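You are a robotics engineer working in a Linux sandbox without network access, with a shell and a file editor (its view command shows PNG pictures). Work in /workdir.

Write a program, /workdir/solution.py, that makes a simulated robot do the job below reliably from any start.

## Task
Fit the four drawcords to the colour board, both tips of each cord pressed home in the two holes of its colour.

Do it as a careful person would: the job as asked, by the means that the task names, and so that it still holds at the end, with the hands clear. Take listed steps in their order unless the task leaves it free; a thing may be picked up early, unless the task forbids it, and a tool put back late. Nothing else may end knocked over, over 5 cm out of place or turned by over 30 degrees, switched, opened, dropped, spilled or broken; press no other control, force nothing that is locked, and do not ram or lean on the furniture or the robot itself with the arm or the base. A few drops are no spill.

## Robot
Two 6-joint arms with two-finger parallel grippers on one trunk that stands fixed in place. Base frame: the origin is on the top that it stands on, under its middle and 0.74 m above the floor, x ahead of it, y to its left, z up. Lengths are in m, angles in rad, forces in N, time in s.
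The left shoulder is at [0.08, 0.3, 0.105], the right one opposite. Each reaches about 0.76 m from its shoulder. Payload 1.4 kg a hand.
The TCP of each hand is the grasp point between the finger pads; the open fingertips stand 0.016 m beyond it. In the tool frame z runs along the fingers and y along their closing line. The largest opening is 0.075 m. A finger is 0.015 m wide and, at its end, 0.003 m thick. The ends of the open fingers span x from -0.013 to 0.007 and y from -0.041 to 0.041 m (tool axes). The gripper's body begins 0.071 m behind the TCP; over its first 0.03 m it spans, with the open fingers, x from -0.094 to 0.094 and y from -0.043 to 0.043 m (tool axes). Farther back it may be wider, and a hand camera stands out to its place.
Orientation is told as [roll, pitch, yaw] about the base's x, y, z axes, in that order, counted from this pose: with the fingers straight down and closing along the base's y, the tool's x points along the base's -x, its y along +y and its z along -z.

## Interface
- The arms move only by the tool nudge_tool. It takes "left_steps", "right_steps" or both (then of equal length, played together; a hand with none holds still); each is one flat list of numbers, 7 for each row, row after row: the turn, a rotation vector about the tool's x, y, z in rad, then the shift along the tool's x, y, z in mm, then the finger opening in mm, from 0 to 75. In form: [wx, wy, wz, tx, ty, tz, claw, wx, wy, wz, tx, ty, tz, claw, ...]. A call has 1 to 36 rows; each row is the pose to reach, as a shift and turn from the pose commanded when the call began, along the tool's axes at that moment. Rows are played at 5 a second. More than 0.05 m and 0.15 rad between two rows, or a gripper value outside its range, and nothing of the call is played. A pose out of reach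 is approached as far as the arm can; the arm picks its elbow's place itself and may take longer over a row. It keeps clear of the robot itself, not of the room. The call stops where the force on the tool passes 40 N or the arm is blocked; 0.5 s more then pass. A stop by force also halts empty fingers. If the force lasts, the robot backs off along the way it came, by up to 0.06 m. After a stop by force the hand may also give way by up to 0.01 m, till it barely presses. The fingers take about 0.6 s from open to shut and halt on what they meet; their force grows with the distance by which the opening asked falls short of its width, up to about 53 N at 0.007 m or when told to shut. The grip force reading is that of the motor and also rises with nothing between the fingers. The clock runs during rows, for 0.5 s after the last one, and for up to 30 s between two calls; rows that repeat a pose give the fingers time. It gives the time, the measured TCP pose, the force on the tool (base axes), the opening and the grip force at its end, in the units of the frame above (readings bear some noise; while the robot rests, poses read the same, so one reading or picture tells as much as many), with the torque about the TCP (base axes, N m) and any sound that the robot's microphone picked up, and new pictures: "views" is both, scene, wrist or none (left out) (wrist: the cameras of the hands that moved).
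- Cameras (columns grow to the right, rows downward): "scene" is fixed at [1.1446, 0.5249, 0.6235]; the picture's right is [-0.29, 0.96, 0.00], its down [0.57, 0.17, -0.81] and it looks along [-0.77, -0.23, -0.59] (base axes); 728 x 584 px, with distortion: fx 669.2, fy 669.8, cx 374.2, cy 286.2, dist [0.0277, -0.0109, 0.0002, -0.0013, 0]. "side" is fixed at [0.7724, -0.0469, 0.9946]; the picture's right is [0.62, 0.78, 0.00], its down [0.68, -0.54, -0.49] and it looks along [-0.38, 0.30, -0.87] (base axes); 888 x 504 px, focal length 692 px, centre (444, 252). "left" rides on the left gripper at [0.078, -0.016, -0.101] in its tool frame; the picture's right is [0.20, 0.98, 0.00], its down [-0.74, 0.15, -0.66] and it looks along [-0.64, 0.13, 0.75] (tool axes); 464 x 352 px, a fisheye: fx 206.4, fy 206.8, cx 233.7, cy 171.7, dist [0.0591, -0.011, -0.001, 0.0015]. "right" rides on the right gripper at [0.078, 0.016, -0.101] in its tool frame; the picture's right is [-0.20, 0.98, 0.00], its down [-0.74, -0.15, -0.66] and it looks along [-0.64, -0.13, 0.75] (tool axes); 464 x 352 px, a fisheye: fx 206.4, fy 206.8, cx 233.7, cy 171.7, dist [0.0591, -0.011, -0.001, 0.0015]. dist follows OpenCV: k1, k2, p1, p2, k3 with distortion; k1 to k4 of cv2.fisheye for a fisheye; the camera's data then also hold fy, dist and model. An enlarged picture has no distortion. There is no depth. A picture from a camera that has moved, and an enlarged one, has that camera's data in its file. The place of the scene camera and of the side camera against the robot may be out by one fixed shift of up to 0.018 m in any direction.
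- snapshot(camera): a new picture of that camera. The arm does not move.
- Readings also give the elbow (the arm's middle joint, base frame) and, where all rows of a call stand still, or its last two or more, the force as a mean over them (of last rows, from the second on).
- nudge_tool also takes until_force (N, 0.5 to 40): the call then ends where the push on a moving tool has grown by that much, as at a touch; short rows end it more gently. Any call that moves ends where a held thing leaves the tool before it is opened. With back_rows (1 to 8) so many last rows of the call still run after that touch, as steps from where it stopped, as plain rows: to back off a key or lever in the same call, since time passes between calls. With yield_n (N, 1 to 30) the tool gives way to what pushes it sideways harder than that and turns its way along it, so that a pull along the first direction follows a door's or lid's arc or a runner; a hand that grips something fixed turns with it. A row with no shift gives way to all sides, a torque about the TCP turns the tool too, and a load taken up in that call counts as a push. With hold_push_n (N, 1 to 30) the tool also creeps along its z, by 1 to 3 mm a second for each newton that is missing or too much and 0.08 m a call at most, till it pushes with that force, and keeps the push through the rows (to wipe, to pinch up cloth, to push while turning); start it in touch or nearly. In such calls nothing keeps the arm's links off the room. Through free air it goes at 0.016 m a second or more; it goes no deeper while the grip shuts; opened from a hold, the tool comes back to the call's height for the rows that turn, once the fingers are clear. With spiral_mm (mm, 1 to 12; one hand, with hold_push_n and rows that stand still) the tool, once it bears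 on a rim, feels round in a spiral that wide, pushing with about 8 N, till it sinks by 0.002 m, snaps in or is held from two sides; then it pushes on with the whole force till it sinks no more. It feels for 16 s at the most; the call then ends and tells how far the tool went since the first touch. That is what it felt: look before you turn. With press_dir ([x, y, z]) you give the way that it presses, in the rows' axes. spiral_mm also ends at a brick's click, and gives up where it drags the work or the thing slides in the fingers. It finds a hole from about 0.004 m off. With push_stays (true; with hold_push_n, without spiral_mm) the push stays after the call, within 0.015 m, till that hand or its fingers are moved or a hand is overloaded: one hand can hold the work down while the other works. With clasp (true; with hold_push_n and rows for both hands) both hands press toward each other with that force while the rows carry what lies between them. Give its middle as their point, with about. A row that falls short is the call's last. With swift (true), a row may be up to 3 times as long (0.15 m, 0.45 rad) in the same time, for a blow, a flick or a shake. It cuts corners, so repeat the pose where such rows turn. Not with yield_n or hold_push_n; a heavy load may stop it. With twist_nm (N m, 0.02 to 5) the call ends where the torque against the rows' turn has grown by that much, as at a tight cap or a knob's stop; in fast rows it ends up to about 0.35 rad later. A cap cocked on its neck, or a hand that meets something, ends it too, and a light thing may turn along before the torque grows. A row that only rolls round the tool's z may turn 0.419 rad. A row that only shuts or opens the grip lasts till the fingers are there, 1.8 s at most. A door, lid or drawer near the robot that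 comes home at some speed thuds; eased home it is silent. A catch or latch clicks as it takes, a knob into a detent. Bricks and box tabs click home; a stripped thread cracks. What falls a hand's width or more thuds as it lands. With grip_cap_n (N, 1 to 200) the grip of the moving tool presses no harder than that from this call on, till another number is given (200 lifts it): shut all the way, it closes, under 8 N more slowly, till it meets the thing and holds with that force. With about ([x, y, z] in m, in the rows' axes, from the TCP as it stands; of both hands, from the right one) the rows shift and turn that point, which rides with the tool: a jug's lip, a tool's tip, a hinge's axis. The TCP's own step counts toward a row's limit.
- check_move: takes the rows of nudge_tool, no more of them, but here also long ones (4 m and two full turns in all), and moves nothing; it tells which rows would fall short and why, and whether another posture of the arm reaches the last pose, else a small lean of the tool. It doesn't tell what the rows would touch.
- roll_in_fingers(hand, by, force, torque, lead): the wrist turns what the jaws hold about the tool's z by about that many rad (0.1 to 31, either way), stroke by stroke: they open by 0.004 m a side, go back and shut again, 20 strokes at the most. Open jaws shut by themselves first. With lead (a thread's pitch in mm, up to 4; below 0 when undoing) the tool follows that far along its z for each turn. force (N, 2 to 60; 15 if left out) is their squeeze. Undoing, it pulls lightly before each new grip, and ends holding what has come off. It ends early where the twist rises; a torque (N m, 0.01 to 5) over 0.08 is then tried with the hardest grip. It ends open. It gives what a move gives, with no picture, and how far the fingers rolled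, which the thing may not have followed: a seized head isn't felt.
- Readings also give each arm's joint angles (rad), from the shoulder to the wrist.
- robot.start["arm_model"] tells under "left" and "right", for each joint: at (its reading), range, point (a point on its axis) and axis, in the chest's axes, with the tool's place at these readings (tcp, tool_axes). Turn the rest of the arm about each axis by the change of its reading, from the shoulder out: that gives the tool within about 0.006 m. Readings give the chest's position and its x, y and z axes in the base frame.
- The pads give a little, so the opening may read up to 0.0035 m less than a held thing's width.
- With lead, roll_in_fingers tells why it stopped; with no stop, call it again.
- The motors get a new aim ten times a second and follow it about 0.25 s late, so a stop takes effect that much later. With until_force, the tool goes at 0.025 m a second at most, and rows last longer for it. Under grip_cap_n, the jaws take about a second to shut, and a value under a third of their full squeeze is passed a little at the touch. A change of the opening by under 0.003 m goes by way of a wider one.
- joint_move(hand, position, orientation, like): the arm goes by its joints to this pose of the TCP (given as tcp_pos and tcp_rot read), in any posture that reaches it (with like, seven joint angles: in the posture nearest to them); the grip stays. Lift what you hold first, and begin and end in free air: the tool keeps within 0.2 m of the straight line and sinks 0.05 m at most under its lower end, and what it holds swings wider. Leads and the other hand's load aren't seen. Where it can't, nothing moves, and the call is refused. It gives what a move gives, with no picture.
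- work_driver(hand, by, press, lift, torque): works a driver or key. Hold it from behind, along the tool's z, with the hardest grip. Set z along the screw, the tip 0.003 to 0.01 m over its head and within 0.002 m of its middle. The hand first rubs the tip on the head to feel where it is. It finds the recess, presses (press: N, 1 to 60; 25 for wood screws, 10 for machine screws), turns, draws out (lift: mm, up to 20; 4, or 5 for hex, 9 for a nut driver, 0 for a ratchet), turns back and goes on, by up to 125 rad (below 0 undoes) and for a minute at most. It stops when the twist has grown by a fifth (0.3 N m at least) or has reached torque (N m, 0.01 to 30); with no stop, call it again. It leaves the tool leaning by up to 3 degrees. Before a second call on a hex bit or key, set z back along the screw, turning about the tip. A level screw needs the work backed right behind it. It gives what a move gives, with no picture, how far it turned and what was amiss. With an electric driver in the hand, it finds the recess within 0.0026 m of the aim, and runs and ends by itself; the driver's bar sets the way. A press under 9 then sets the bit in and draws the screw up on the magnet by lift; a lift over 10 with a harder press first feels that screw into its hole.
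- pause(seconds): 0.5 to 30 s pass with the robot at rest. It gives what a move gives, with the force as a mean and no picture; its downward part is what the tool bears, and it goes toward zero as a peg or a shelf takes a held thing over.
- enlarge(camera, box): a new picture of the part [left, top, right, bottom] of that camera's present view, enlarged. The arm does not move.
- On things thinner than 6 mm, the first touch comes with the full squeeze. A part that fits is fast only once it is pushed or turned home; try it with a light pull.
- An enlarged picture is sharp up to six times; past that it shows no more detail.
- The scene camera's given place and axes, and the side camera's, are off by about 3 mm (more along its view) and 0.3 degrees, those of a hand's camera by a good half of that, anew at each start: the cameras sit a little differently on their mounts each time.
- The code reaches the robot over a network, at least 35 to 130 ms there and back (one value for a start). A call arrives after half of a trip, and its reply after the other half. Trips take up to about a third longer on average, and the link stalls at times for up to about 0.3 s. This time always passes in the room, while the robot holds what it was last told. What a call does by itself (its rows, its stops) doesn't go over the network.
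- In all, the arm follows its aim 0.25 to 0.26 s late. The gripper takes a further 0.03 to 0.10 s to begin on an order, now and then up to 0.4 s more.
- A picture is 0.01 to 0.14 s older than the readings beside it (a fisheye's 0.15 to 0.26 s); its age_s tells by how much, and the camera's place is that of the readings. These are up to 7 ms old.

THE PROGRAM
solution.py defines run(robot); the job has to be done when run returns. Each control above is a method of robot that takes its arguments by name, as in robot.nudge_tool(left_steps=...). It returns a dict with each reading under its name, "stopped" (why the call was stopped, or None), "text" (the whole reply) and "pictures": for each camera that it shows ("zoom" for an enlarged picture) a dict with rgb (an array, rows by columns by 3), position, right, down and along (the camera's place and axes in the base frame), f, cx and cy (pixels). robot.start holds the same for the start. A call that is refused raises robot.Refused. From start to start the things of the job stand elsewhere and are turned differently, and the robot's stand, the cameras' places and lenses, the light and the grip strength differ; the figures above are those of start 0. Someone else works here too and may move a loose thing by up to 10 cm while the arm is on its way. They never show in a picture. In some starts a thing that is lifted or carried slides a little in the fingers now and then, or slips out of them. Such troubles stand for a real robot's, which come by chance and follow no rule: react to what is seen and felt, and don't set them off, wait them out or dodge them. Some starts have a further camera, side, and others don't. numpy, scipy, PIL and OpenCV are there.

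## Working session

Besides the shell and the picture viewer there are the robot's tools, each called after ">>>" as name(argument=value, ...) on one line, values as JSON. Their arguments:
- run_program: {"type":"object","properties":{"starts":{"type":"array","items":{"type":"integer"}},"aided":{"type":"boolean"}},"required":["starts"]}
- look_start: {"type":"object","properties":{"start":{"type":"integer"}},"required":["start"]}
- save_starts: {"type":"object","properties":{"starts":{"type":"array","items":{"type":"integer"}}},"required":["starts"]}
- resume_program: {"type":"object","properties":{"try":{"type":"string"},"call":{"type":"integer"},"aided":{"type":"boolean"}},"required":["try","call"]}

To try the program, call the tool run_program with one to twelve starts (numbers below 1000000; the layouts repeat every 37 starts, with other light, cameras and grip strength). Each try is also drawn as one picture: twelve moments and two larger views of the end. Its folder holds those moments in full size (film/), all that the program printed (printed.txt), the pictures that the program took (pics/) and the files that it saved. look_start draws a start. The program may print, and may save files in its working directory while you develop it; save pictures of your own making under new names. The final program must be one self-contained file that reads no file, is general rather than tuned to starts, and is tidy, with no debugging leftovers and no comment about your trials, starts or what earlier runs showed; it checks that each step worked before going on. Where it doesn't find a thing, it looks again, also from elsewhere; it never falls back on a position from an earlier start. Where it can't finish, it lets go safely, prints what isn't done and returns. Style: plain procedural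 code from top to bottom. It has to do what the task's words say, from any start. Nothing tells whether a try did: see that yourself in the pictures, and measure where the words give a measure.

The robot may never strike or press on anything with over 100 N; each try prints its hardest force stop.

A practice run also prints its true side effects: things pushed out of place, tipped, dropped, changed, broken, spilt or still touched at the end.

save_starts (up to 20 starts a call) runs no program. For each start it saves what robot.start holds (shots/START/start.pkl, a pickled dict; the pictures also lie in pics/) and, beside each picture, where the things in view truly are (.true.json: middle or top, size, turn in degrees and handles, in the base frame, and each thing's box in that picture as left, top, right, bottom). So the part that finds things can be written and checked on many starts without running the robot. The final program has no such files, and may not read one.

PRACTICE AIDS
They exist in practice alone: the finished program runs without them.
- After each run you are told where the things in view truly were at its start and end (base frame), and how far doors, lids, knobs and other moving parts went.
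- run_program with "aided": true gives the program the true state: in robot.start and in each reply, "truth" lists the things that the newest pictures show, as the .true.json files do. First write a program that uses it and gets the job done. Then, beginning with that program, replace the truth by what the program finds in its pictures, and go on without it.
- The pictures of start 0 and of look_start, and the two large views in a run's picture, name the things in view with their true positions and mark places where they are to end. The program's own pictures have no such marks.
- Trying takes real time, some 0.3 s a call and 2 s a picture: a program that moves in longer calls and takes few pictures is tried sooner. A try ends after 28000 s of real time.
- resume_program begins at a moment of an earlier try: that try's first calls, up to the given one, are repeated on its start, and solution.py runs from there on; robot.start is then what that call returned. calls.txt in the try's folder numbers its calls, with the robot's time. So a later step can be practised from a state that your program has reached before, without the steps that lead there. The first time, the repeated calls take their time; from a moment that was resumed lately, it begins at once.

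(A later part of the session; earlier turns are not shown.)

```bash
cd /workdir; ls; wc -l src/*.py dev/*.py; cat src/p1_head.py src/p2_arm.py
```

```text
dev
pics
runs
shots
solution.py
src
start0
viz
    91 src/p1_head.py
    94 src/p2_arm.py
    75 src/p3_cam.py
   158 src/p4_board.py
   183 src/p5_move.py
   143 src/p6_tips.py
    47 src/p7_start.py
   622 src/p8_task.py
    15 dev/a1.py
    31 dev/a2.py
    18 dev/a3.py
    58 dev/base.py
    14 dev/e1.py
    31 dev/e2.py
    11 dev/e3.py
     6 dev/e4.py
    12 dev/e5.py
    29 dev/e6.py
     6 dev/e7.py
    11 dev/e8.py
    23 dev/e9.py
    41 dev/ld.py
    79 dev/log.py
    19 dev/montage.py
   103 dev/mot0.py
    28 dev/reach.py
     2 dev/sub.py
    15 dev/t1.py
    21 dev/t10.py
     5 dev/t11.py
    14 dev/t12.py
    15 dev/t13.py
    14 dev/t2.py
    12 dev/t3.py
     9 dev/t4.py
    13 dev/t5.py
    29 dev/t6.py
     9 dev/t7.py
    16 dev/t8.py
    24 dev/t9.py
    20 dev/tools.py
    74 dev/vis0.py
  2240 total
"""Fit four drawcords to the colour board with the left arm.

Places are given in the board's frame: origin on the table under the board's middle, x along the
row of colours, z up. Lengths are in m, angles in rad unless a name says otherwise.
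"""
from types import SimpleNamespace

import cv2
import numpy as np
from scipy.ndimage import map_coordinates, maximum_filter
from scipy.optimize import least_squares
from scipy.spatial import cKDTree
from scipy.spatial.transform import Rotation

UP = np.array([0., 0., 1.])
DEG = np.pi / 180

# The board: holes 2k and 2k + 1 belong to colour k.
COLOURS = ['green', 'red', 'blue', 'orange']
BOARD_HALF = np.array([.104, .079])
BOARD_TOP = .022
HOLES = np.array([[x, y, BOARD_TOP] for x in (-.075, -.025, .025, .075) for y in (-.045, .045)])
RING = .013

# A cord's tip, measured from its middle along its axis toward the pin.
PIN_END = .016
SHOULDER = .007
PROFILE = np.array([[SHOULDER, .0061], [-.008, .0063], [-.013, .0053], [-.016, .0036]])
BODY_MIDDLE = -.004
TIP_RADIUS, CORD_RADIUS = .006, .002

CORD_LENGTH = .24

# The chart of the table, and the height taken for anything else that stands on it.
MAP_HALF, MAP_STEP, TALL = .6, .003, .13

# The arm: how far each joint trails its command (rad), and its stiffness (N m/rad).
JOINTS = [0, 1, 3, 4, 5, 6]
LAG = np.array([.0045, .012, .010, .012, .009, .010])
STIFFNESS = np.array([80., 80., 80., 20., 10., 10.])
# Left unused at each end of a joint's range, to stay off the trunk and the stretched postures.
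RANGE_INSET = np.array([[1., -1.], [.95, -.02], [.2, -.5], [.02, -.02], [.25, -.25], [.02, -.02]])

# A finger's outline in tool x and z, with its thickness there.
FINGER = np.array([[10, -55, 24], [9, -25, 13], [8, -8, 6], [7, 5, 4], [7, 16, 3], [-5, 16, 3], [-13, 8, 4], [-26, -4, 7],
                   [-40, -17, 10], [-60, -32, 14], [-75, -41, 16], [-88, -48, 18]]) / 1000
PAD = np.array([.001, 0, .010])
OPEN = .024
# How far the hand gives when the pin is pressed lightly on the board.
GIVE = .0015

S = SimpleNamespace()


# ---------------------------------------------------------------- geometry

def unit(v):
    return v / np.maximum(np.linalg.norm(v, axis=-1, keepdims=True), 1e-12)


def apply(R, v):
    return (R @ np.asarray(v)[..., None])[..., 0]


def rotation(vector):
    return Rotation.from_rotvec(vector).as_matrix()


def rotvec(R):
    return Rotation.from_matrix(R).as_rotvec()


def turn(axis, angle):
    K = np.cross(np.eye(3), axis)
    angle = np.asarray(angle)[..., None, None]
    return np.eye(3) + np.sin(angle) * K + (1 - np.cos(angle)) * (K @ K)


def heading(azimuth):
    return np.stack([np.cos(azimuth), np.sin(azimuth), np.zeros_like(azimuth)], -1)


def leaning(azimuth, lean):
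    """Tool axes with the fingers leaning toward an azimuth: camera below if lean > 0, else on top."""
    return turn(UP, azimuth + np.pi * (np.asarray(lean) < 0)) @ turn([0, 1, 0], -np.asarray(lean)) @ np.diag([-1., 1, -1])


def combinations(*values):
    return [g.ravel() for g in np.meshgrid(*values, indexing='ij')]


# ---------------------------------------------------------------- the arm's model

def chain(q):
    """TCP, tool axes, joint axes and joint places in the base frame."""
    R, shift, axes, points = np.eye(3), np.zeros(3), [], []
    for i in range(6):
        axes.append(R @ S.axis[i])
        points.append(R @ S.point[i] + shift)
        Q = turn(S.axis[i], q[..., i] - S.at[i])
        shift = shift + apply(R, S.point[i] - Q @ S.point[i])
        R = R @ Q
    return R @ S.tcp + shift, R @ S.tool, axes, points


def jacobian(q, place):
    _, _, axes, points = chain(q)
    return np.vstack([np.cross(axes, place - np.array(points)).T, np.array(axes).T])


def load_arm(start):
    """Take the arm's model, restated at the posture where its axes lie along the base's."""
    model = start['arm_model']['left']
    chest = np.array(start['chest position'])
    S.at = np.array(model['at'])[JOINTS]
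    S.range = np.array(model['range'])[JOINTS] + RANGE_INSET
    S.axis, S.point = unit(np.array(model['axis'])[JOINTS]), np.array(model['point'])[JOINTS] + chest
    S.tcp = np.array(model['tcp']) + chest
    S.tool = Rotation.from_matrix(np.array(model['tool_axes']).T).as_matrix()
    square = np.array([0, S.at[1], S.at[2], S.at[3] + np.arcsin(S.axis[4, 2]), np.pi / 2, 0])
    S.tcp, S.tool, S.axis, S.point = map(np.array, chain(square))
    S.at = square
    S.q = np.array(start['left_joint angles'])[JOINTS]
    S.command, S.slack, S.reply = S.q.copy(), 0., start
    picture = start['pictures']['left']
    tool = Rotation.from_euler('xyz', start['left_tcp_rot']).as_matrix() @ np.diag([-1., 1, -1])
    S.mount = (picture['position'] - np.array(start['left_tcp_pos'])) @ tool, tool.T @ camera_axes(picture)


def errors(x=None):
    """The calibration, by name."""
    x = S.calibration if x is None else x
    return SimpleNamespace(offset=x[:6], origin=S.board[:3] + x[6:9], axes=rotation(x[9:12]) @ turn(UP, S.board[3]),
                           camera_shift=x[12:15], camera_turn=x[15:18], backlash=x[18] * np.eye(6)[0])


def tool_pose(q, slack=0., x=None):
    """The true TCP and tool axes at these motor angles."""
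    e = errors(x)
    p, R, _, _ = chain(q + e.offset + np.asarray(slack)[..., None] * e.backlash)
    return (p - e.origin) @ e.axes, e.axes.T @ R


def camera_pose(q, slack=0., x=None):
    e = errors(x)
    p, R = tool_pose(q, slack, x)
    return p + R @ (S.mount[0] + e.camera_shift), R @ rotation(e.camera_turn) @ S.mount[1]


def hand():
    return tool_pose(S.q, S.slack)


def motor_angles(p, R):
    """Motor angles for true tool poses; a place out of reach leaves the elbow past its range."""
    e = errors()
    M = e.axes @ R @ S.tool.T
    wrist = np.array([S.point[5, 0], S.point[0, 1], S.point[4, 2]])
    W = p @ e.axes.T + e.origin + M @ (wrist - S.tcp) - S.point[0]
    swing = np.arctan2(W[..., 1], W[..., 0])
    M = turn(UP, -swing) @ M
    pitch = np.arctan2(M[..., 0, 2], M[..., 2, 2])
    yaw = -np.arcsin(np.clip(M[..., 1, 2], -1, 1))
    roll = np.arctan2(M[..., 1, 0], M[..., 1, 1])
    foot, upper, fore, last = np.diff([*S.point[:4], wrist], axis=0) @ [1, 0, 1j]
    goal = np.hypot(W[..., 0], W[..., 1]) + 1j * W[..., 2] - foot - last * np.exp(-1j * pitch)
    cosine = (abs(goal) ** 2 - abs(upper) ** 2 - abs(fore) ** 2) / (2 * abs(upper * fore))
    elbow = np.angle(fore / upper) + np.arccos(np.clip(cosine, -1, 1))
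    shoulder = np.angle((upper + fore * np.exp(-1j * elbow)) / goal)
    q = np.stack([-swing, shoulder, elbow - np.maximum(cosine - 1, 0), pitch - shoulder - elbow, yaw, roll], -1)
    return q + S.at - e.offset


def spare(q):
    """The least angle that any joint has left before the end of its useful range."""
    return np.minimum(q - S.range[:, 0], S.range[:, 1] - q).min(-1)


def outward(place):
    """The azimuth in which a place lies from the arm's foot."""
    e = errors()
    d = place - (S.point[0] - e.origin) @ e.axes
    return np.arctan2(d[..., 1], d[..., 0])
```

```bash
cd /workdir; cat src/p3_cam.py src/p4_board.py
```

```text
# ---------------------------------------------------------------- cameras

def camera_axes(picture):
    return Rotation.from_matrix(np.stack([picture['right'], picture['down'], picture['along']], 1)).as_matrix()


def project(view, P):
    """Pixels (column, row) of places."""
    X = (P - view['position']) @ view['axes']
    if view.get('model') == 'fisheye':
        r = np.maximum(np.hypot(X[..., 0], X[..., 1]), 1e-9)
        t = np.arctan2(r, X[..., 2])
        scale = t * np.polyval([*view['dist'][::-1], 1], t * t) / r
        x, y = X[..., 0] * scale, X[..., 1] * scale
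    else:
        depth = np.maximum(X[..., 2], 1e-3)
        x, y = np.clip(X[..., 0] / depth, -1.5, 1.5), np.clip(X[..., 1] / depth, -1.5, 1.5)
        if 'dist' in view:
            k1, k2, p1, p2, k3 = view['dist']
            r2 = x * x + y * y
            g = np.polyval([k3, k2, k1, 1], r2)
            x, y = x * g + 2 * p1 * x * y + p2 * (r2 + 2 * x * x), y * g + p1 * (r2 + 2 * y * y) + 2 * p2 * x * y
    return np.stack([view['cx'] + view['f'] * x, view['cy'] + view.get('fy', view['f']) * y], -1)


def rays(view, pixels):
    xy = (pixels - [view['cx'], view['cy']]) / [view['f'], view.get('fy', view['f'])]
    if view.get('model') == 'fisheye':
        t = bent = np.linalg.norm(xy, axis=1)
        for _ in range(12):
            t = bent / np.polyval([*view['dist'][::-1], 1], t * t)
        return np.c_[unit(xy) * np.sin(t)[:, None], np.cos(t)] @ view['axes'].T
    if 'dist' in view:
        xy = cv2.undistortPoints(xy[:, None], np.eye(3), np.array(view['dist'], float))[:, 0]
    return unit(np.c_[xy, np.ones(len(xy))]) @ view['axes'].T


def sample(image, pixels, order=1):
    return map_coordinates(image, [pixels[..., 1], pixels[..., 0]], order=order)


def make_view(picture, position, axes, balance=None):
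    """A picture with its camera's true pose, and each pixel labelled 1 to 4 by colour or marked as pale."""
    rgb = picture['rgb'].astype(np.float32)
    if balance is None:
        high, low = rgb.max(2), rgb.min(2)
        plain = (high < 250) & (high - low <= .35 * high)
        white = np.median(rgb[plain & (high >= np.percentile(high[plain], 65))], 0)
        balance = (np.array([1.04, 1, .93]) / white).astype(np.float32)
    h, s, v = cv2.split(cv2.cvtColor(rgb * balance, cv2.COLOR_RGB2HSV))
    label = np.zeros(h.shape, np.uint8)
    label[(h > 85) & (h < 170) & (s > .25) & (v > .1)] = 1
    label[((h > 335) | (h < 10)) & (s > .4) & (v > .15)] = 2
    label[(h > 195) & (h < 255) & (s > .3) & (v > .12)] = 3
    label[(h >= 10) & (h < 42) & (s > np.interp(h, [22, 29], [.43, .6])) & (v > .25)] = 4
    label[(label == 4) & maximum_filter(label == 2, 5)] = 0
    pale = (s < np.where((h > 25) & (h < 80), .33, .2)) & (v > .5)
    return dict(picture, position=position, axes=axes, balance=balance, label=label, pale=pale)


def enlarged(view, place, radius):
    """An enlarged view of what lies within a radius of a place, or None if it is out of the picture."""
    rows, columns = view['label'].shape
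    u = project(view, place)
    half = np.clip(view['f'] * radius / np.linalg.norm(place - view['position']), columns / 12, rows / 2 - 1)
    if not (0 < u[0] < columns and 0 < u[1] < rows):
        return None
    u = np.clip(u, half, [columns - half, rows - half])
    box = [int(u[0] - half), int(u[1] - half), int(u[0] + half), int(u[1] + half)]
    zoom = S.robot.enlarge(camera=view['camera'], box=box)['pictures']['zoom']
    axes = view['axes'] @ camera_axes(view).T @ camera_axes(zoom)
    doubt = view.get('doubt', 0) + .005 * max(np.linalg.norm(place) - .1, 0) * (2 if view['camera'] == 'left' else .6)
    return make_view(dict(zoom, camera=view['camera'], doubt=doubt), view['position'], axes, view['balance'])


# ---------------------------------------------------------------- the board and the calibration

def ring_scores(view, places, step):
    """For each colour, how like a ring of the board the surroundings of each place on a grid are."""
    label = sample(view['label'], project(view, places), 0)
    n = int(.02 / step)
    r = np.hypot(*np.mgrid[-n:n + 1, -n:n + 1]) * step
    inner, outer = r < RING - .001, (r > RING + .002) & (r < .0205)
    kernel = (inner / inner.sum() - outer / outer.sum()).astype(np.float32)
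    return [cv2.filter2D((label == k + 1).astype(np.float32), -1, kernel) for k in range(4)]


def search_board(picture):
    """The board's place and turn in the base frame by one picture's own camera data, and a score up to 8."""
    step = .004
    X, Y = np.meshgrid(np.arange(0, .9, step), np.arange(-.3, .9, step), indexing='ij')
    view = make_view(picture, picture['position'], camera_axes(picture))
    scores = ring_scores(view, np.stack([X, Y, X * 0 + BOARD_TOP], -1), step)
    scores = [cv2.GaussianBlur(maximum_filter(s, 3), (3, 3), 0) for s in scores]
    best = 0, None
    for yaw in np.arange(0, 360, 3) * DEG:
        shifts = np.rint(HOLES @ turn(UP, yaw).T / step).astype(int)
        total = sum(np.roll(scores[k // 2], -shifts[k, :2], (0, 1)) for k in range(8))
        i = total.argmax()
        if total.flat[i] > best[0]:
            best = total.flat[i], np.array([X.flat[i], Y.flat[i], 0, yaw])
    return best


def ring_edges(view, reach):
    """Pixels where a ring's rim meets the white of the board, and the hole of each."""
    radii = RING + np.linspace(-reach, reach, 25)
    spokes = heading(np.arange(40) * np.pi / 20)[:, None] * radii[:, None]
    u = project(view, HOLES[:, None, None] + spokes)
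    label, pale = sample(view['label'], u, 0), sample(view['pale'], u, 0)
    white = sample(view['rgb'].min(2).astype(np.float32), u)
    pixels, holes = [], []
    for k, j in zip(*np.nonzero(pale[..., -1])):
        inside = np.nonzero(label[k, j] == k // 2 + 1)[0]
        if len(inside) < 3 or inside[-1] > 20:
            continue
        w = white[k, j]
        low, high = np.median(w[inside]), w[inside[-1]:].max()
        i = inside[0] + np.argmax(w[inside[0]:] > (low + high) / 2)
        if high > 1.6 * low and w[-1] > .8 * high and i > 0 and w[i] > w[i - 1]:
            share = ((low + high) / 2 - w[i - 1]) / (w[i] - w[i - 1])
            pixels.append(u[k, j, i - 1] * (1 - share) + u[k, j, i] * share)
            holes.append(k)
    return np.array(pixels), np.array(holes, int)


def fit_to_board(view, shift, angle):
    """The camera's pose that puts the rings where the view shows them, or None.

    shift and angle tell how far the view's own pose may be out.
    """
    def moved(x):
        return dict(view, position=view['position'] + x[:3], axes=rotation(x[3:6]) @ view['axes'])

    def misses(x, directions, holes):
        position, directions = view['position'] + x[:3], directions @ rotation(x[3:6]).T
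        distance = (BOARD_TOP - position[2]) / directions[:, 2]
        return position + directions * distance[:, None] - HOLES[holes], distance

    def prior(x):
        return np.r_[x[:3] / shift, x[3:6] / angle, x[6] / .5]

    def rim_misses(x):
        miss, distance = misses(x, directions, holes)
        return np.r_[((np.linalg.norm(miss, axis=1) - RING) * view['f'] / distance - x[6]) / .3, prior(x)]

    x = np.zeros(7)
    if shift > .005:
        X, Y = np.meshgrid(*[np.arange(-.14, .14, .002)] * 2)
        places = np.stack([X, Y, X * 0 + BOARD_TOP], -1)
        scores = ring_scores(view, places, .002)
        near = [scores[k // 2] * (np.linalg.norm(places - HOLES[k], axis=2) < .04) for k in range(8)]
        holes = [k for k in range(8) if near[k].max() > .5]
        if len(holes) < 3:
            return None
        directions = unit(places.reshape(-1, 3)[[near[k].argmax() for k in holes]] - view['position'])
        x = least_squares(lambda x: np.r_[misses(x, directions, holes)[0].ravel() / .0015, prior(x)],
                          x, loss='soft_l1', x_scale=.01).x
    for reach in (.006, .004):
        pixels, holes = ring_edges(moved(x), reach)
        if len(holes) < 30:
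            return None
        directions = rays(view, pixels)
        fit = least_squares(rim_misses, x, loss='cauchy', x_scale=.01)
        x = fit.x
    good = abs(rim_misses(x)[:-7]) < 2.5
    if (np.bincount(holes[good], minlength=8) > 10).sum() < 3 or good.mean() < .6:
        return None
    return dict(moved(x), covariance=np.linalg.inv(fit.jac.T @ fit.jac)[:6, :6])


def calibrate():
    """Fit the joints' offsets, the board's pose and the camera's mount to all sights of the board.

    Gives how far each sight is from that fit, in standard deviations.
    """
    spread = np.r_[.01, .02, .02, [.06] * 3, [.03] * 3, .003, .003, .05, [.002] * 3, [.004] * 3, .004]
    q, slack, positions, axes, weights = map(np.array, zip(*S.sights))

    def misfit(x):
        p, R = camera_pose(q, slack, x)
        miss = np.c_[p - positions, rotvec(R @ axes.transpose(0, 2, 1))]
        return np.r_[x / spread, apply(weights, miss).ravel()]

    fit = least_squares(misfit, S.calibration, x_scale=.01, loss='soft_l1', f_scale=2)
    S.calibration = fit.x
    return np.linalg.norm(fit.fun[len(spread):].reshape(-1, 6), axis=1)


def hand_view(rough=False):
    """A view from the hand's camera. Where it shows the board, it refines the calibration and S.error.

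    S.error is how far the TCP truly lies from where the calibration puts it in this posture.
    """
    if (abs(S.command - S.q) > 2.5 * LAG).any():
        play([], rest=3)
    picture = dict(S.robot.snapshot(camera='left')['pictures']['left'], camera='left')
    view = make_view(picture, *camera_pose(S.q, S.slack))
    fitted = fit_to_board(view, *((.02, .1) if rough else (.004, .02)))
    S.error = np.zeros(3)
    if fitted is None:
        return dict(view, doubt=.002)
    covariance = fitted['covariance']
    if all(abs(sight[0] - S.q).max() > .05 for sight in S.sights):
        weight = np.linalg.cholesky(np.linalg.inv(.3 * covariance + np.diag([.0004] * 3 + [.002] * 3) ** 2)).T
        S.sights.append((S.q, S.slack, fitted['position'], fitted['axes'], weight))
        calibrate()
    position, axes = camera_pose(S.q, S.slack)
    model = np.diag([.001] * 3 + [.003] * 3) ** 2
    x = model @ np.linalg.solve(model + covariance, np.r_[fitted['position'] - position, rotvec(fitted['axes'] @ axes.T)])
    S.error = x[:3] + np.cross(x[3:], hand()[0] - position)
    return dict(view, position=position + x[:3], axes=rotation(x[3:]) @ axes, doubt=.0005)


def fixed_views():
    """New views from the fixed cameras; each is placed by the board as soon as it shows enough of it."""
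    for camera in ('scene', 'side'):
        if camera not in S.robot.start['pictures']:
            continue
        picture = dict(S.robot.snapshot(camera=camera)['pictures'][camera], camera=camera, doubt=.0005)
        if camera in S.fixed:
            S.fixed[camera] = make_view(picture, S.fixed[camera]['position'], S.fixed[camera]['axes'])
            continue
        axes = turn(UP, S.board[3])
        view = make_view(picture, (picture['position'] - S.board[:3]) @ axes, axes.T @ camera_axes(picture))
        view = fit_to_board(view, .03, .03)
        zoom = view and enlarged(view, UP * BOARD_TOP, .11)
        fitted = zoom and fit_to_board(zoom, .005, .005)
        if fitted and np.trace(fitted['covariance'][3:, 3:]) < .003 ** 2:
            S.fixed[camera] = dict(view, position=fitted['position'], axes=fitted['axes'] @ zoom['axes'].T @ view['axes'])
    return list(S.fixed.values())
```

```bash
cd /workdir; cat src/p5_move.py src/p7_start.py
```

```text
# ---------------------------------------------------------------- the table and what stands on it

def table_grid():
    X, Y = np.meshgrid(*[np.arange(-MAP_HALF, MAP_HALF, MAP_STEP)] * 2, indexing='ij')
    return np.stack([X, Y, X * 0], -1)


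def cell(chart, places):
    i = np.clip(np.rint((places[..., :2] + MAP_HALF) / MAP_STEP).astype(int), 0, len(chart) - 1)
    return chart[i[..., 0], i[..., 1]]


def distance_to(mask):
    return cv2.distanceTransform((~mask).astype(np.uint8), cv2.DIST_L2, 5) * MAP_STEP


def surface(places):
    return BOARD_TOP * (abs(places[..., :2]) < BOARD_HALF).all(-1)


def chart_table(views):
    """Chart the heights to keep above: whatever is not seen to be bare table counts as tall."""
    places = table_grid()
    board = (abs(places[..., :2]) < BOARD_HALF + .003).all(-1)
    around = (abs(places[..., :2]) < BOARD_HALF + .1).all(-1) & ~board
    bare = brown = 0
    for view in views:
        u = project(view, places)
        rgb = np.stack([sample(cv2.blur(view['rgb'][..., i], (2, 2)), u, 0) for i in range(3)], -1) + 1.
        known = around & sample(view['pale'], u, 0)
        if known.sum() > 500:
            ratio = np.log(rgb / np.median(rgb[known], 0))
            bare = bare + ((abs(ratio.mean(2)) < .3) & (np.ptp(ratio, axis=2) < .12))
            brown = brown + ((ratio.mean(2) > -.9) & (ratio[..., 0] - ratio[..., 2] > .25) & (sample(view['label'], u, 0) == 0))
    free = (bare >= 2) & (bare > brown) | board
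    solid = distance_to(distance_to(free) > .022) <= .022
    solid = distance_to(distance_to(solid) > .04) > .04
    S.open_table = distance_to(solid) - distance_to(~solid)
    S.heights = np.where(S.open_table < .012, TALL, BOARD_TOP * board)


def hand_points(opening):
    """Points on the fingers, the gripper's body, the wrist and the camera, in tool axes."""
    fingers = [[x, side * (opening / 2 + share * thick), z] for x, z, thick in FINGER for side in (-1, 1) for share in (0, 1)]
    body = np.stack(combinations([-.094, -.06, -.025, .008], [-.04, 0, .04], [-.071, -.101]), 1)
    wrist = np.stack(combinations([-.08, -.01], [-.03, .03], [-.135, -.17, -.2]), 1)
    cube = np.stack(combinations([-.0125, .0125], [-.0125, .0125], [-.019, .004]), 1) @ S.mount[1].T + S.mount[0]
    bracket = np.linspace([.01, 0, -.14], cube.mean(0), 5)
    return np.concatenate([fingers, body, wrist, cube, bracket])


def arch(a, b):
    """Points along a cord that stands between two places."""
    rise = np.sqrt(max(CORD_LENGTH ** 2 / 4 - .8 * np.sum((a - b) ** 2) / 2, 1e-4))
    t = np.linspace(0, np.pi, 15)[:, None]
    return (a + b) / 2 + (a - b) / 2 * np.cos(t) + UP * rise * np.sin(t)


def standing_cords(but=None):
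    """Points along the cords that stand on the board."""
    points = [np.full((1, 3), 9.)]
    for colour in range(4):
        ends = [HOLES[k] + UP * .02 for k in (2 * colour, 2 * colour + 1) if k in S.seated]
        if ends and colour != but:
            points.append(arch(ends[0], ends[1] if len(ends) == 2 else ends[0] * [1, .3, 1]))
    return np.concatenate(points)


def clearances(p, R, opening, but=None, hanging=0.):
    """For tool poses: the gap to everything rigid (the fingertips may touch), and how deep the hand is among cords."""
    local = hand_points(opening)
    points = p[:, None] + local @ R.transpose(0, 2, 1)
    gaps = points[..., 2] - cell(S.heights, points)
    rigid = np.where(local[:, 2] > .007, gaps + .02 * (gaps > -.002), gaps).min(1)
    for k in S.seated:
        offset = points - HOLES[k]
        offset[..., 2] = np.maximum(offset[..., 2] - .022, 0)
        rigid = np.minimum(rigid, np.linalg.norm(offset, axis=2).min(1) - .007)
    if hanging:
        points = np.concatenate([points, p[:, None] - UP * np.linspace(0, hanging, 6)[:, None]], 1)
    nearest = cKDTree(standing_cords(but)).query(points, distance_upper_bound=.03)[0].min(1)
    return rigid, np.maximum(.03 - nearest, 0)


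# ---------------------------------------------------------------- moving

def note(reply):
    S.reply, S.q = reply, np.array(reply['left_joint angles'])[JOINTS]
    S.slack = np.tanh((S.command[0] - S.q[0]) / .003)
    S.snapped = S.snapped or any('snap' in line or 'click' in line for line in reply['text'].split('\n') if line.startswith('heard'))


def play(waypoints, pace=1., rest=2):
    """Command the motors through these angles and rest there. Tells whether the arm went all the way."""
    path, last = [], S.command
    for q in waypoints:
        p, R, _, _ = chain(np.linspace(last, q, 9))
        rows = max(8 * np.linalg.norm(np.diff(p, axis=0), axis=1).max() / .04,
                   8 * np.linalg.norm(rotvec(R[1:] @ R[:-1].transpose(0, 2, 1)), axis=1).max() / .135,
                   abs(q - last).max() / .15)
        path += list(np.linspace(last, q, int(rows / pace) + 2)[1:])
        last = q
    path += [last] * rest
    for i in range(0, len(path), 36):
        part = np.array(path[i:i + 36])
        p0, R0, _, _ = chain(S.command)
        p, R, _, _ = chain(part)
        rows = np.c_[rotvec(R0.T @ R), (p - p0) @ R0 * 1000, np.full(len(part), S.opening * 1000)]
        S.command = part[-1]
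        note(S.robot.nudge_tool(left_steps=rows.ravel().tolist()))
        if S.reply['stopped'] or 'out of reach' in S.reply['text']:
            S.command, S.adrift = S.q, True
            return False
    return True


def go(waypoints, pace=1., rest=2):
    """Bring the motors through these angles, leading each by as much as it trails in that direction."""
    commands, last, command = [], S.q, S.command
    for q in waypoints:
        step = q - last
        command = np.where(abs(step) > .0012, q + np.where(step > 0, S.lag[0], S.lag[1]), command + step)
        commands.append(command)
        last = q
    if not play(commands, pace, rest):
        return False
    lag = np.clip(S.command - S.q, -2 * LAG, 2 * LAG)
    S.lag += .25 * (lag - S.lag) * np.array([step > .01, step < -.01]) * (rest > 1)
    return True


def straight(p, R, pace=.5, rest=2):
    p0, R0 = hand()
    t = np.linspace(0, 1, int(np.linalg.norm(p - p0) / .02) + 2)[1:, None]
    return go(within_range(motor_angles(p0 + (p - p0) * t, rotation(rotvec(R @ R0.T) * t) @ R0)), pace, rest)


def within_range(q):
    return np.clip(q, *S.range.T)


def resync():
    """After a stop the commanded pose is unknown; a move by joints to where the arm stands sets it anew."""
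    p, R, _, _ = chain(S.q)
    try:
        reply = S.robot.joint_move(hand='left', position=p.tolist(), like=S.reply['left_joint angles'],
                                   orientation=Rotation.from_matrix(R @ np.diag([-1., 1, -1])).as_euler('xyz').tolist())
    except S.robot.Refused:
        return
    S.command, S.adrift = S.q, bool(reply['stopped'])
    note(reply)


def travel(goal, hanging=0., but=None, pace=1.):
    """Go to these motor angles by the lowest way that clears everything, with a cord hanging below if any."""
    p, R = tool_pose(np.array([S.q, goal]))
    corners = [p.mean(0), [p[1, 0] - .03, p[0, 1], p[:, 2].max()], [p[0, 0] - .03, p[1, 1], p[:, 2].max()]]
    options = []
    for level in (0, .1, .14, .18, .22, .26, .3):
        ends = within_range(motor_angles(p + UP * np.maximum(level - p[:, 2:], 0), R))
        bends = [ends.mean(0)] + [within_range(motor_angles(np.maximum(corner, [-9, -9, level]), tool_pose(ends.mean(0))[1]))
                                  for corner in corners]
        for k, bend in enumerate(bends if level else bends[:1]):
            vias = [S.q, ends[0], bend, ends[1], goal]
            path = np.concatenate([np.linspace(a, b, n)[1:] for a, b, n in zip(vias, vias[1:], (5, 13, 13, 5))])[:-1]
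            places, axes = tool_pose(path)
            rigid, among = clearances(places, axes, S.opening, but, hanging)
            dragging = np.maximum(hanging - places[1:, 2], 0) * np.linalg.norm(np.diff(places[:, :2], axis=0), axis=1)
            cost = 10 * np.maximum(.025 - rigid, 0).sum() + among.sum() + 30 * dragging.sum() + .1 * level + .02 * (k > 0)
            options.append((cost, vias))
    vias = min(options, key=lambda option: option[0])[1]
    arrived = go([q for q in vias[1:-1] if min(abs(q - S.q).max(), abs(q - goal).max()) > .02] + [goal], pace, 3)
    if S.adrift and clearances(*(a[None] for a in hand()), S.opening)[0][0] > .015:
        resync()
    return arrived


def set_fingers(opening):
    S.opening = opening
    play([], rest=4)
    return S.reply['left_opening']


# ---------------------------------------------------------------- getting to know the place

def find_board():
    """Search the fixed cameras' pictures for the board; lift and swing the arm aside if it is hidden."""
    for swing in (0, .7, -.7):
        if swing:
            play([within_range(np.array([swing, -.1, 1.6, 1., np.pi / 2, 0]))])
        cameras = [c for c in ('scene', 'side', 'left') if c in S.robot.start['pictures']]
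        for camera in cameras:
            score, S.board = search_board(S.robot.snapshot(camera=camera)['pictures'][camera])
            if score > 4.5:
                return True
    return False


def survey():
    """Look at the board from all round, which calibrates the arm, and chart the table from those views."""
    p, R = hand()
    go([within_range(motor_angles(p + UP * .06, turn(R[:, 1], -.3) @ R))], rest=0)
    sights = []
    for ahead, aside, height, azimuth, lean in ((-.03, 0, .17, 0, 15), (-.08, -.13, .17, -45, 15), (-.03, 0, .14, 65, -50),
                                                (.06, 0, .14, 65, -35), (.05, .05, .14, 5, 20), (.03, .1, .16, -50, -50),
                                                (-.03, .01, .14, -75, -50), (.05, -.05, .13, -45, 25), (-.1, 0, .2, 0, 35)):
        out = outward(np.zeros(3))
        pose = turn(UP, out) @ [ahead, aside, height], leaning(out + azimuth * DEG, lean * DEG)
        go([within_range(motor_angles(*pose))], rest=4)
        sights.append((hand_view(rough=True), S.q, S.slack))
        if len(sights) == 2:
            views = fixed_views()
    while len(S.sights) > 5 and calibrate().max() > 7:
        del S.sights[calibrate().argmax()]
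    D_say('survey', len(S.sights), calibrate().round(1), mm(S.calibration))  #D
    for view, q, slack in sights:
        position, axes = camera_pose(q, slack)
        views.append(dict(view, position=position, axes=axes))
    chart_table(views + fixed_views())
    return len(S.sights) >= 5


def begin(robot):
    S.robot, S.opening, S.adrift, S.snapped = robot, OPEN, False, False
    S.calibration, S.sights, S.fixed, S.seated = np.zeros(19), [], {}, set()
    S.lag, S.error = np.array([LAG, -LAG]), np.zeros(3)
    S.lying, S.failed = [np.zeros((0, 3))] * 4, []
    load_arm(robot.start)
```

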